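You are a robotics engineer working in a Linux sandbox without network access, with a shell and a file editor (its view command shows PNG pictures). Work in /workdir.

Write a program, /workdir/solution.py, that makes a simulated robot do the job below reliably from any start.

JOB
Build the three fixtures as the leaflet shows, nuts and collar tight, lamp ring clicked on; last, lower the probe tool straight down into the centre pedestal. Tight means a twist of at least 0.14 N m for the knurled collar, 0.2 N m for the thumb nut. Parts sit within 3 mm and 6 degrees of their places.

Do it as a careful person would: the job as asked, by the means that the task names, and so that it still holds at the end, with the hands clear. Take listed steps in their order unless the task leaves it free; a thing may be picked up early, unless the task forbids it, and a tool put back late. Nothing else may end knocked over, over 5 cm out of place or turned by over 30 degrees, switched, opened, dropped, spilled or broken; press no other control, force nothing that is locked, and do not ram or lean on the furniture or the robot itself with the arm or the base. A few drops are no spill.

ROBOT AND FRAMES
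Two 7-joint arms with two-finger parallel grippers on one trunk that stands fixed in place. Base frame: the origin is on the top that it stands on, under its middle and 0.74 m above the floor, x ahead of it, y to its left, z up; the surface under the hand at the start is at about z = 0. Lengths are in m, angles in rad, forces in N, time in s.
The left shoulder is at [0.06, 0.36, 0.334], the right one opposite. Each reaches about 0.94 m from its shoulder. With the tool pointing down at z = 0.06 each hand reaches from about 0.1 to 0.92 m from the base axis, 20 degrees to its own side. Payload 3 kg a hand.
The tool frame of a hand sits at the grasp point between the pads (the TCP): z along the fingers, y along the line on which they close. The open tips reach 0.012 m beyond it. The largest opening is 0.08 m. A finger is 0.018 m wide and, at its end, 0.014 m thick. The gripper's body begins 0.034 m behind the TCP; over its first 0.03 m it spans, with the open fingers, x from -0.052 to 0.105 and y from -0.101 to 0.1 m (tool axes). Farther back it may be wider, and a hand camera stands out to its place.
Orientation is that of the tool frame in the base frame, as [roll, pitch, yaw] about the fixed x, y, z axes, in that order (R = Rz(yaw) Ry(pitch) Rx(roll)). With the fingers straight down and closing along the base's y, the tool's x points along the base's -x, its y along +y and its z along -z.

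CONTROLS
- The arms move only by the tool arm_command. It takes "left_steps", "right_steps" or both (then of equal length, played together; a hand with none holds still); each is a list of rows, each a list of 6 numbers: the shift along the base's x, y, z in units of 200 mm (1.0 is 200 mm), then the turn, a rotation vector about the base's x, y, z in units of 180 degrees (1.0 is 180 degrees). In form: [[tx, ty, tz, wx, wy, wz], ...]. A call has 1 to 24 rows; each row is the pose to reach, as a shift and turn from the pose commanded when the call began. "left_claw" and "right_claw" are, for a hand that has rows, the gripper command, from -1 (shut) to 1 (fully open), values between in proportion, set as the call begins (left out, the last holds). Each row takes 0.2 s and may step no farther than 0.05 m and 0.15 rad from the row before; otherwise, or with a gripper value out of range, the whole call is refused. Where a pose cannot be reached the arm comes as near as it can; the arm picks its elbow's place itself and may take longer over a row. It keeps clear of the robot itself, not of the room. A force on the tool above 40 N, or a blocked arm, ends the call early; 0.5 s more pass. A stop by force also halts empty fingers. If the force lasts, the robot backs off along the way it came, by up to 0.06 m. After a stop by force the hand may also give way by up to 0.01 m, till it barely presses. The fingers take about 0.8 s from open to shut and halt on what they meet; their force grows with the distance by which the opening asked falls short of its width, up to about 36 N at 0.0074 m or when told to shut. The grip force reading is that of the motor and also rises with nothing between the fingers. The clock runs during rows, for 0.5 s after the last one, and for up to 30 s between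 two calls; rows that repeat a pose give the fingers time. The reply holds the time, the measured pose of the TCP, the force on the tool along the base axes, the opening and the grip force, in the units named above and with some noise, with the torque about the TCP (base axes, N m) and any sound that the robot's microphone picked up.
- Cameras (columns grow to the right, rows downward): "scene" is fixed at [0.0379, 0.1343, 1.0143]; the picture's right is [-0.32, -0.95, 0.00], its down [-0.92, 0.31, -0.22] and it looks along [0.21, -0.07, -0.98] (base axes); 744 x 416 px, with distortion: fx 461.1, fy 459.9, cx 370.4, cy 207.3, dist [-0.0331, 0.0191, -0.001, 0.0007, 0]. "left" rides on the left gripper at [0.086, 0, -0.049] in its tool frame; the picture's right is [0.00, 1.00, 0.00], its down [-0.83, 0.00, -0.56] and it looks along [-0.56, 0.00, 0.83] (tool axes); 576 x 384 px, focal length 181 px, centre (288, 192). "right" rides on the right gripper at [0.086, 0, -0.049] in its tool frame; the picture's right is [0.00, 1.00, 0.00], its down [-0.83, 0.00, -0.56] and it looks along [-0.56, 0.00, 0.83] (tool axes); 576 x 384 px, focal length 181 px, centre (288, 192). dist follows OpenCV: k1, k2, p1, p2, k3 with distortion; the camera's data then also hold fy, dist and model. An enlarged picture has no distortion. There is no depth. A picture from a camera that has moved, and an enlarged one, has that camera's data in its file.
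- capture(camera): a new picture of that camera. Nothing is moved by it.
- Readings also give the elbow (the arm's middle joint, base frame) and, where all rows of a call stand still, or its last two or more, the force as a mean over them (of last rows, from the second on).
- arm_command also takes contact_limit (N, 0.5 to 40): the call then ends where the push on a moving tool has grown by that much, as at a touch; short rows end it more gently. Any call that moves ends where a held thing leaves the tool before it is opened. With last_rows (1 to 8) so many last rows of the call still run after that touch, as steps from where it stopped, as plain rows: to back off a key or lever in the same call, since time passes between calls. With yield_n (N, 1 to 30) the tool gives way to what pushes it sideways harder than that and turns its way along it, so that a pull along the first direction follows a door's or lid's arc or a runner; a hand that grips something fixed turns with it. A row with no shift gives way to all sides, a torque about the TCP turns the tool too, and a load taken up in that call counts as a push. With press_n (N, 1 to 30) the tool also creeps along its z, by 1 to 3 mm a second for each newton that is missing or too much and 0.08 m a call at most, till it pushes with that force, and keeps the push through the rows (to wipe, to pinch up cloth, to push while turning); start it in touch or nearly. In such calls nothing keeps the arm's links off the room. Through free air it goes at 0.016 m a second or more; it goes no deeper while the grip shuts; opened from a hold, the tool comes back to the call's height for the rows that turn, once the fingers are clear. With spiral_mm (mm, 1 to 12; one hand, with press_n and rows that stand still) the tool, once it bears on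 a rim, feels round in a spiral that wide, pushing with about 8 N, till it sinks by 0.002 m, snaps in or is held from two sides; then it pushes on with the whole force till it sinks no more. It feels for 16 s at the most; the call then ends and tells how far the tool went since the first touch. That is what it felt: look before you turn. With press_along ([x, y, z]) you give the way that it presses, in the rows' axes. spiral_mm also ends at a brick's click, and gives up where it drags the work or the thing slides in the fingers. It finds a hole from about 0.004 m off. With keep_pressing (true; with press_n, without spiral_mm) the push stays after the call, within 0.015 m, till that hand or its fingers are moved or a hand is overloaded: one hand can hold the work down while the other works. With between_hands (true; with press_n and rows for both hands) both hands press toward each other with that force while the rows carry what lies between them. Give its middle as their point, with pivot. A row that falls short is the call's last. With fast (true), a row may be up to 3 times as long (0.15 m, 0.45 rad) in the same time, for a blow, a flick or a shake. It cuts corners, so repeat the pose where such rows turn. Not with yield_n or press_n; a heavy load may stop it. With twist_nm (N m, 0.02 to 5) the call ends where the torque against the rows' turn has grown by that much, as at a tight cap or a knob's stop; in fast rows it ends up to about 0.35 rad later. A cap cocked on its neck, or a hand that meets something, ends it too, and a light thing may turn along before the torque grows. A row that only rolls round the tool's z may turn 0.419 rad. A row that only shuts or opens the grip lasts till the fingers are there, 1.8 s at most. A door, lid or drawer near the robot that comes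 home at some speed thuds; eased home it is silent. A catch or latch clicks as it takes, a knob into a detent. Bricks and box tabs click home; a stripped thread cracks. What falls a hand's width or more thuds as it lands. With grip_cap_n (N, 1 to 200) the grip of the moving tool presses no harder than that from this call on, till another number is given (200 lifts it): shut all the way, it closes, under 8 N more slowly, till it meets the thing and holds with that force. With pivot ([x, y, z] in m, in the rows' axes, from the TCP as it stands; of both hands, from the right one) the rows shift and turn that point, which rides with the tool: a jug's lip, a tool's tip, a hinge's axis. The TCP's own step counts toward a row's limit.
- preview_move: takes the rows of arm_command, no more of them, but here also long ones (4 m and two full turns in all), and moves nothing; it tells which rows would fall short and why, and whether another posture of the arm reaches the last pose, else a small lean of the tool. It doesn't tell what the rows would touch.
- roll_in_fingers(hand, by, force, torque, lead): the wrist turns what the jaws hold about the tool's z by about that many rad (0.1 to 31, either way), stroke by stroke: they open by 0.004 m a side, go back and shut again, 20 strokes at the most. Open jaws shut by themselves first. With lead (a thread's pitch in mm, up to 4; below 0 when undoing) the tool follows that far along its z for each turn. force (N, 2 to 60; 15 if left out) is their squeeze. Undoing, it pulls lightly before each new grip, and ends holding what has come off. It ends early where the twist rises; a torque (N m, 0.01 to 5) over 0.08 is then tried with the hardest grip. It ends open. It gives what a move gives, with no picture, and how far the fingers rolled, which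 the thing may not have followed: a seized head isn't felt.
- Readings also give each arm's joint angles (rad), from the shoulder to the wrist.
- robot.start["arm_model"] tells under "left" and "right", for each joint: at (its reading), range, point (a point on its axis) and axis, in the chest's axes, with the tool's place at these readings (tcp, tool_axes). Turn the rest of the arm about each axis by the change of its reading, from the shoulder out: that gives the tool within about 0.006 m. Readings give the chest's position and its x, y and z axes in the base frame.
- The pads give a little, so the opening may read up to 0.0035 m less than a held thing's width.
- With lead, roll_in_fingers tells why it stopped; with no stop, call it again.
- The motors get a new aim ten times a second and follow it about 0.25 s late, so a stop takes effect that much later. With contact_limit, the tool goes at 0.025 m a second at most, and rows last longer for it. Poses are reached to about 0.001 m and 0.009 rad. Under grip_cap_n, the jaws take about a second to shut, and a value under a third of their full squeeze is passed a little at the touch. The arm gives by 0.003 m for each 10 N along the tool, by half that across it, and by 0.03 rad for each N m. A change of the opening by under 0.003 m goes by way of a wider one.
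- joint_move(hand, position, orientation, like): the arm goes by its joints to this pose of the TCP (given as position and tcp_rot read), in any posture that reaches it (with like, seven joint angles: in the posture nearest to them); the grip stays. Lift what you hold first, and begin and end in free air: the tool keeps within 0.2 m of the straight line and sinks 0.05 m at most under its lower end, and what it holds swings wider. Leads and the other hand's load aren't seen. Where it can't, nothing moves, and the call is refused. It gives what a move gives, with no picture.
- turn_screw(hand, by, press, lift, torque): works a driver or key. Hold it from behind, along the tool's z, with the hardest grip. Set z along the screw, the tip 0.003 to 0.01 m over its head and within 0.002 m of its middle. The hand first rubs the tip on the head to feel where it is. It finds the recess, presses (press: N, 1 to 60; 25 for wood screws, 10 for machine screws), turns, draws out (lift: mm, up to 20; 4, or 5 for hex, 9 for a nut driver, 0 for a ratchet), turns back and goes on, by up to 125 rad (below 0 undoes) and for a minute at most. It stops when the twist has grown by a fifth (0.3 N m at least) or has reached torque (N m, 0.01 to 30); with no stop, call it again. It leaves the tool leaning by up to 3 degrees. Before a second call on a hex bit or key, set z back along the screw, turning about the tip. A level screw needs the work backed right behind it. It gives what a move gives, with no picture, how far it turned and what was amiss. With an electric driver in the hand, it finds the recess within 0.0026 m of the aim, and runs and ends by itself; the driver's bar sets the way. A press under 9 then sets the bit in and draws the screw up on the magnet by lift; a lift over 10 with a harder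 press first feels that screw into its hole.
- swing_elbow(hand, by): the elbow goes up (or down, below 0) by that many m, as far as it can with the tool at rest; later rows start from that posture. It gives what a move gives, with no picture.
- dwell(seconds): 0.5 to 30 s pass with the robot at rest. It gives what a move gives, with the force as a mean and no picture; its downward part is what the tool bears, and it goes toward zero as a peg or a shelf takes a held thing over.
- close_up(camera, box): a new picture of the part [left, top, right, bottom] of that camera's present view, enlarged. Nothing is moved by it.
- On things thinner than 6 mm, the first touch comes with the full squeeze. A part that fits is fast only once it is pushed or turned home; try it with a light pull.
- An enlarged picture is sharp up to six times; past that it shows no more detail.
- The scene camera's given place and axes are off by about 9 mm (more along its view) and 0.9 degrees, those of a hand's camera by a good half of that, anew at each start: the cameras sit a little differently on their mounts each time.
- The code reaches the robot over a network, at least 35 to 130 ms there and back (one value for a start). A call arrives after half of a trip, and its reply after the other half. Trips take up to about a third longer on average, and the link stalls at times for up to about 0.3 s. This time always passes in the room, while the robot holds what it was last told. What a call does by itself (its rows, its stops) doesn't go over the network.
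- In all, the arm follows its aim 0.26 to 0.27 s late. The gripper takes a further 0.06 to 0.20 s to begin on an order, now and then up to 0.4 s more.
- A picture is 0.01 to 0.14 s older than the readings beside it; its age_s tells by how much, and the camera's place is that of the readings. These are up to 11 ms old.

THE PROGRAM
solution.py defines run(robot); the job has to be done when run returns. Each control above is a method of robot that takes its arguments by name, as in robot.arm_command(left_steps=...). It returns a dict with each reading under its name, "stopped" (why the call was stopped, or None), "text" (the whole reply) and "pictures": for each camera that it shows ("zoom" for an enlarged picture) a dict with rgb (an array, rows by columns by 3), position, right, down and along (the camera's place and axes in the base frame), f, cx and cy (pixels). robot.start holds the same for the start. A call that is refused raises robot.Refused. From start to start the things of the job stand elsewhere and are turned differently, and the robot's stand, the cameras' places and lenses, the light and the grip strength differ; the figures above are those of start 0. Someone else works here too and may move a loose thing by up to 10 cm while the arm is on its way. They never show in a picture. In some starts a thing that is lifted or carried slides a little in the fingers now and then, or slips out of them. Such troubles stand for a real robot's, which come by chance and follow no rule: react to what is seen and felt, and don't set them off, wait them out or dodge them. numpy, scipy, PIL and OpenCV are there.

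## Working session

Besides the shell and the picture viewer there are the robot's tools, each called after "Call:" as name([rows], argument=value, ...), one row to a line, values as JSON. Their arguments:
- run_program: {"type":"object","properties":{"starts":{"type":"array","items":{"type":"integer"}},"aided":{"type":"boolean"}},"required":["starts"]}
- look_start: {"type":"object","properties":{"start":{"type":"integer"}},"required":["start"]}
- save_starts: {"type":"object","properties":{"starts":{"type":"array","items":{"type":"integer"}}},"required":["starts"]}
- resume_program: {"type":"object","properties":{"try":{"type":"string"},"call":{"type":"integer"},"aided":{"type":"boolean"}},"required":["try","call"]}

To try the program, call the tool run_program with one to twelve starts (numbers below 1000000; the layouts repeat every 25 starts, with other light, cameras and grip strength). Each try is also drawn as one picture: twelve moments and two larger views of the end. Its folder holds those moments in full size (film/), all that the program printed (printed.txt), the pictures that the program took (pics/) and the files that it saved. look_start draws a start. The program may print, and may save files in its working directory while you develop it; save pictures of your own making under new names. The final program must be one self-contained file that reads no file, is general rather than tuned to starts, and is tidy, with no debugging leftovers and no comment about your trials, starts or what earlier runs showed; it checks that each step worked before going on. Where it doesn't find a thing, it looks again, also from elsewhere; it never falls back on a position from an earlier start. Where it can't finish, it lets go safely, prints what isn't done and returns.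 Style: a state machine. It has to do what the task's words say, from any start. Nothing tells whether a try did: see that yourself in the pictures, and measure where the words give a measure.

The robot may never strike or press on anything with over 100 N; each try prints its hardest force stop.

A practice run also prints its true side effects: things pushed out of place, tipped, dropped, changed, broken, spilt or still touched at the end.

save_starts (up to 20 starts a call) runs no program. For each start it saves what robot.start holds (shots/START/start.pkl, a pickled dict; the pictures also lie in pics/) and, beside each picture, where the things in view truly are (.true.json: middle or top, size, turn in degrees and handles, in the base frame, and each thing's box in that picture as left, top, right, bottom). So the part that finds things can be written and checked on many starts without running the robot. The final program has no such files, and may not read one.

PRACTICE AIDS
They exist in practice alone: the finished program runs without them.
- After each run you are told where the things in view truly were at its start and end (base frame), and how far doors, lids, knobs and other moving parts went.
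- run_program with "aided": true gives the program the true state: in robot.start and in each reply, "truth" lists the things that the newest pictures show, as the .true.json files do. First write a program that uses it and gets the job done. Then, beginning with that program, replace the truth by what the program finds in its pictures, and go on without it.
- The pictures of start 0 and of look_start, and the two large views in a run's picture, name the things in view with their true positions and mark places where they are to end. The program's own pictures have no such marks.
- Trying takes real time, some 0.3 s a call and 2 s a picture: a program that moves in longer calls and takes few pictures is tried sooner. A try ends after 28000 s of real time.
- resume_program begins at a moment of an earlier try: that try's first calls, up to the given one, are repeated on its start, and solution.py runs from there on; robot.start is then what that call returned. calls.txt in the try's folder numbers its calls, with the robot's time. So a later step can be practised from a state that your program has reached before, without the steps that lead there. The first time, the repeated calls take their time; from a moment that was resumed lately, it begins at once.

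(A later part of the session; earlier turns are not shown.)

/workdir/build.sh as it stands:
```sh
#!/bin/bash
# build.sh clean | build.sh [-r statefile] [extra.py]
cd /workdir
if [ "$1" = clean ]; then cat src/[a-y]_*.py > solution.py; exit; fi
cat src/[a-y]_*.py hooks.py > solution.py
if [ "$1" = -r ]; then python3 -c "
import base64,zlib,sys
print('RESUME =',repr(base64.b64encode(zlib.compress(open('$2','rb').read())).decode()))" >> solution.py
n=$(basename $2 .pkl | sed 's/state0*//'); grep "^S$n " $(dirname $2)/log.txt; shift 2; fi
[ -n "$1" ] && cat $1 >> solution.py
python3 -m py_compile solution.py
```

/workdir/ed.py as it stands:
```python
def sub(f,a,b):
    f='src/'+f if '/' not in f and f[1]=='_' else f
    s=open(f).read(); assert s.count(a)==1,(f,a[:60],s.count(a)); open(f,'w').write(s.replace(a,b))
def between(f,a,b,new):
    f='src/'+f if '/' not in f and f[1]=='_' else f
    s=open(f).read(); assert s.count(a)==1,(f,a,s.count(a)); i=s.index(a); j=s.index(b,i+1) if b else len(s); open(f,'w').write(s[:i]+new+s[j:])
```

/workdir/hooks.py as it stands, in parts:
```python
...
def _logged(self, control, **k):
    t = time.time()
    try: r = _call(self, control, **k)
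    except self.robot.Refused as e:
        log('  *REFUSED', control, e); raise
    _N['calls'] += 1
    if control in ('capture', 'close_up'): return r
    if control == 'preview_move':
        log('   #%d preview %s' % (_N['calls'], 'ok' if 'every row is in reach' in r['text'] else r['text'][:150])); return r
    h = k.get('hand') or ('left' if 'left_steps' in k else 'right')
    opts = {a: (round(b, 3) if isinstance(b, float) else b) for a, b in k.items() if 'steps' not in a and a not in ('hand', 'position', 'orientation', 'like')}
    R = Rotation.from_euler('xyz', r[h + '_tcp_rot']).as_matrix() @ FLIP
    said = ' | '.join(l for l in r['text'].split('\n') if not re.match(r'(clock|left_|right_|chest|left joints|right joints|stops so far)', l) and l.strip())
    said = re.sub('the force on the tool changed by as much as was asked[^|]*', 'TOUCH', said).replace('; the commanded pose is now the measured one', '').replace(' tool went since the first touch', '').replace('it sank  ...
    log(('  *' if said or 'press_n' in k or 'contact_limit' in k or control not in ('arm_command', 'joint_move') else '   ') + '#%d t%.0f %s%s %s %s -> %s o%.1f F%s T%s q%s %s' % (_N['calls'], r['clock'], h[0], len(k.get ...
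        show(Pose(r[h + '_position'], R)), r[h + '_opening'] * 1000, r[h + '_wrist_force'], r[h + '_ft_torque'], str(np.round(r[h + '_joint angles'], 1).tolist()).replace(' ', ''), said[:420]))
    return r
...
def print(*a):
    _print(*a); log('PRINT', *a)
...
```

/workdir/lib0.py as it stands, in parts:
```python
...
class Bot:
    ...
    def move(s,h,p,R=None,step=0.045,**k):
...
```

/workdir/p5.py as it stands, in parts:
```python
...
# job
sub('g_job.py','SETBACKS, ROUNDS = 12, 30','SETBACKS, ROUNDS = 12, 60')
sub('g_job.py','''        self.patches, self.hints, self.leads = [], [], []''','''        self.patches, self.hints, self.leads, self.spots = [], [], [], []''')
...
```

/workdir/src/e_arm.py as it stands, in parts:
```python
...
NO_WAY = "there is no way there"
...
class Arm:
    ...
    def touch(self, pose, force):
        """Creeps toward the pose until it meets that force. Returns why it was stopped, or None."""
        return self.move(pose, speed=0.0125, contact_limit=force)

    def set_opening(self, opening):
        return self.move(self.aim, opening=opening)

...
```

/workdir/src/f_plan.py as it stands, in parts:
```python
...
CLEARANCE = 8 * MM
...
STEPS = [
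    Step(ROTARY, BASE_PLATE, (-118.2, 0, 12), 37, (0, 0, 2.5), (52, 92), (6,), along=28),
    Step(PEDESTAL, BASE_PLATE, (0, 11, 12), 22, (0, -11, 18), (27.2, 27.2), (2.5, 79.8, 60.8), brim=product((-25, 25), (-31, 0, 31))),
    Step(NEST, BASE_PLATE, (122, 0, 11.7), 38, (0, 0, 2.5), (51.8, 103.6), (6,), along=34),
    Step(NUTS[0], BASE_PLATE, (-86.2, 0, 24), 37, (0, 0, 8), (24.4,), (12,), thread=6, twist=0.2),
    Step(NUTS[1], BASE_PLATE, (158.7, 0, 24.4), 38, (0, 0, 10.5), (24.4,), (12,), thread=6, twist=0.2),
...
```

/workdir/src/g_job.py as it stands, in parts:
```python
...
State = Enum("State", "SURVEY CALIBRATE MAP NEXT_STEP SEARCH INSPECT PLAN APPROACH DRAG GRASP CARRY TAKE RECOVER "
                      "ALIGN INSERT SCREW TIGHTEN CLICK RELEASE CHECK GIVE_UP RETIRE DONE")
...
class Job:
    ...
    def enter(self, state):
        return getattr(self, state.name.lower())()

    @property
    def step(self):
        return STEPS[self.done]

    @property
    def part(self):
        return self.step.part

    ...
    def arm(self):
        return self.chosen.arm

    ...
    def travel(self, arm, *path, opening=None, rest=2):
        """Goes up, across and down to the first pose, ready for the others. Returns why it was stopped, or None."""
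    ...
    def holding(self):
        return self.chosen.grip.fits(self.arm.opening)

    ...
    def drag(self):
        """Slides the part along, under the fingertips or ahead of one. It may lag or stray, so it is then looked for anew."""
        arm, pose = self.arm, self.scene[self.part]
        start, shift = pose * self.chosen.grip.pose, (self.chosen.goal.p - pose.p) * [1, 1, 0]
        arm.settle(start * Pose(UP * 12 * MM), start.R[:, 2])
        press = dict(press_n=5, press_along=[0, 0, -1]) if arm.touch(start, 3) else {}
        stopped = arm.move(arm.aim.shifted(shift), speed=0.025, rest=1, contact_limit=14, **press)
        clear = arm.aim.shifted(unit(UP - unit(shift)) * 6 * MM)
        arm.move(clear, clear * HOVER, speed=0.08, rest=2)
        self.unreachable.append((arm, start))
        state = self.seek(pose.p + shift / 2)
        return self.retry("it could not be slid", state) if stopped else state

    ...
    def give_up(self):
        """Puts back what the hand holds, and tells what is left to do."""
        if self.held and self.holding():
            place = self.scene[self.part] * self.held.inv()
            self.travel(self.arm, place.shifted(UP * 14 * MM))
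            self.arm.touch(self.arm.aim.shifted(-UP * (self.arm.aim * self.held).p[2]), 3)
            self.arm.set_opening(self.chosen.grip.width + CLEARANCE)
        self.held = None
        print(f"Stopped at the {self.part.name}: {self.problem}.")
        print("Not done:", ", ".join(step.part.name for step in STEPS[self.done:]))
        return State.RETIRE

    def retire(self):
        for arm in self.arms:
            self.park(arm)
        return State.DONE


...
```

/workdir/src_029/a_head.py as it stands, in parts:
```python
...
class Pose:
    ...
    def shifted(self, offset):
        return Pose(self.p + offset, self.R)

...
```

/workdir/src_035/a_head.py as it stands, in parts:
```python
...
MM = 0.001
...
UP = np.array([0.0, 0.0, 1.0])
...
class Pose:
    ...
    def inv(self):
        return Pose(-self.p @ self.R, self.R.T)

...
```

Call:
run_program(starts=[41,42])

```text
start 41: the program ran to its end; ended at 1630 s after 769 calls; force stops 0; side effects: none; picture: runs/050_start41/film.png
truly, at the start (base frame, m): rotary base middle [0.231, 0.421, 0.009], turned -64.0 degrees; steel plate middle [0.329, 0.392, 0.011], turned -91.0 degrees; chrome barrel middle [0.405, 0.488, 0.022], turned -90.0 degrees; blue ring middle [0.307, 0.547, 0.005], turned -98.0 degrees; brass core middle [0.405, 0.446, 0.02], turned -90.0 degrees; trial key tool middle [0.405, -0.125, 0.056], turned -90.0 degrees; pedestal block middle [0.221, -0.243, 0.02], turned -125.0 degrees; green cell middle [0.379, 0.605, 0.013], turned -91.0 degrees; spring contact middle [0.405, 0.404, 0.024], turned -90.0 degrees; pedestal barrel middle [0.405, 0.362, 0.035], turned -90.0 degrees; trial probe tool middle [0.405, -0.069, 0.047], turned -90.0 degrees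; nest base middle [0.158, -0.101, 0.006], turned -106.0 degrees; reader housing middle [0.244, -0.089, 0.007], turned -107.0 degrees; trial stylus tool middle [0.405, -0.181, 0.047], turned -90.0 degrees; knurled collar middle [0.331, 0.494, 0.007], turned -62.0 degrees; lamp ring middle [0.134, 0.452, 0.005], turned -110.0 degrees
truly, at the end (base frame, m): rotary base middle [0.31, 0.268, 0.021], turned -90.0 degrees; steel plate middle [0.31, 0.282, 0.027], turned 90.0 degrees; chrome barrel middle [0.31, 0.282, 0.034], turned -58.0 degrees; blue ring middle [0.31, 0.282, 0.034], turned 69.0 degrees; brass core middle [0.31, 0.282, 0.045], turned -90.0 degrees; trial key tool middle [0.31, 0.282, 0.07], turned -90.0 degrees; pedestal block middle [0.321, 0.15, 0.032], turned -90.0 degrees; green cell middle [0.346, 0.15, 0.031], turned -121.0 degrees; spring contact middle [0.31, 0.15, 0.042], turned -85.0 degrees; pedestal barrel middle [0.31, 0.15, 0.063], turned -105.0 degrees; trial probe tool middle [0.31, 0.149, 0.094], turned -89.0 degrees; nest base middle [0.31, 0.028, 0.018], turned -90.0 degrees; reader housing middle [0.309, 0.045, 0.028], turned -90.0 degrees; trial stylus tool middle [0.314, 0.029, 0.057], turned -91.0 degrees; knurled collar middle [0.31, 0.15, 0.053], turned -102.0 degrees; lamp ring middle [0.31, 0.15, 0.092], turned -115.0 degrees

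start 42: the program ran to its end; ended at 1481 s after 728 calls; force stops 1, the hardest at 40 N; side effects: none; picture: runs/050_start42/film.png
truly, at the start (base frame, m): rotary base middle [0.164, 0.083, 0.009], turned -68.0 degrees; steel plate middle [0.198, 0.209, 0.003], turned -106.0 degrees; chrome barrel middle [0.405, 0.288, 0.022], turned -90.0 degrees; blue ring middle [0.132, 0.263, 0.005], turned -127.0 degrees; brass core middle [0.405, 0.246, 0.02], turned -90.0 degrees; trial key tool middle [0.405, -0.325, 0.056], turned -90.0 degrees; pedestal block middle [0.304, -0.41, 0.02], turned -76.0 degrees; green cell middle [0.246, 0.263, 0.013], turned -87.0 degrees; spring contact middle [0.405, 0.204, 0.024], turned -90.0 degrees; pedestal barrel middle [0.405, 0.162, 0.035], turned -90.0 degrees; trial probe tool middle [0.405, -0.269, 0.047], turned -90.0 degrees; nest base middle [0.223, -0.274, 0.006], turned -57.0 degrees; reader housing middle [0.327, -0.322, 0.007], turned -97.0 degrees; trial stylus tool middle [0.405, -0.381, 0.047], turned -90.0 degrees; knurled collar middle [0.277, 0.194, 0.007], turned -61.0 degrees; lamp ring middle [0.168, 0.325, 0.005], turned -61.0 degrees
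truly, at the end (base frame, m): rotary base middle [0.31, 0.068, 0.021], turned -90.0 degrees; steel plate middle [0.309, 0.082, 0.027], turned -90.0 degrees; chrome barrel middle [0.31, 0.082, 0.034], turned -90.0 degrees; blue ring middle [0.31, 0.082, 0.034], turned -141.0 degrees; brass core middle [0.309, 0.082, 0.045], turned -90.0 degrees; trial key tool middle [0.309, 0.082, 0.07], turned -90.0 degrees; pedestal block middle [0.321, -0.05, 0.032], turned -90.0 degrees; green cell middle [0.346, -0.05, 0.031], turned -9.0 degrees; spring contact middle [0.31, -0.05, 0.042], turned -85.0 degrees; pedestal barrel middle [0.31, -0.05, 0.063], turned -88.0 degrees; trial probe tool middle [0.311, -0.05, 0.094], turned -90.0 degrees; nest base middle [0.31, -0.172, 0.018], turned -90.0 degrees; reader housing middle [0.31, -0.156, 0.028], turned -90.0 degrees; trial stylus tool middle [0.314, -0.173, 0.057], turned -90.0 degrees; knurled collar middle [0.31, -0.05, 0.053], turned -61.0 degrees; lamp ring middle [0.31, -0.05, 0.092], turned -3.0 degrees
nest base: it could not be slid
blue ring: it could not be slid
```

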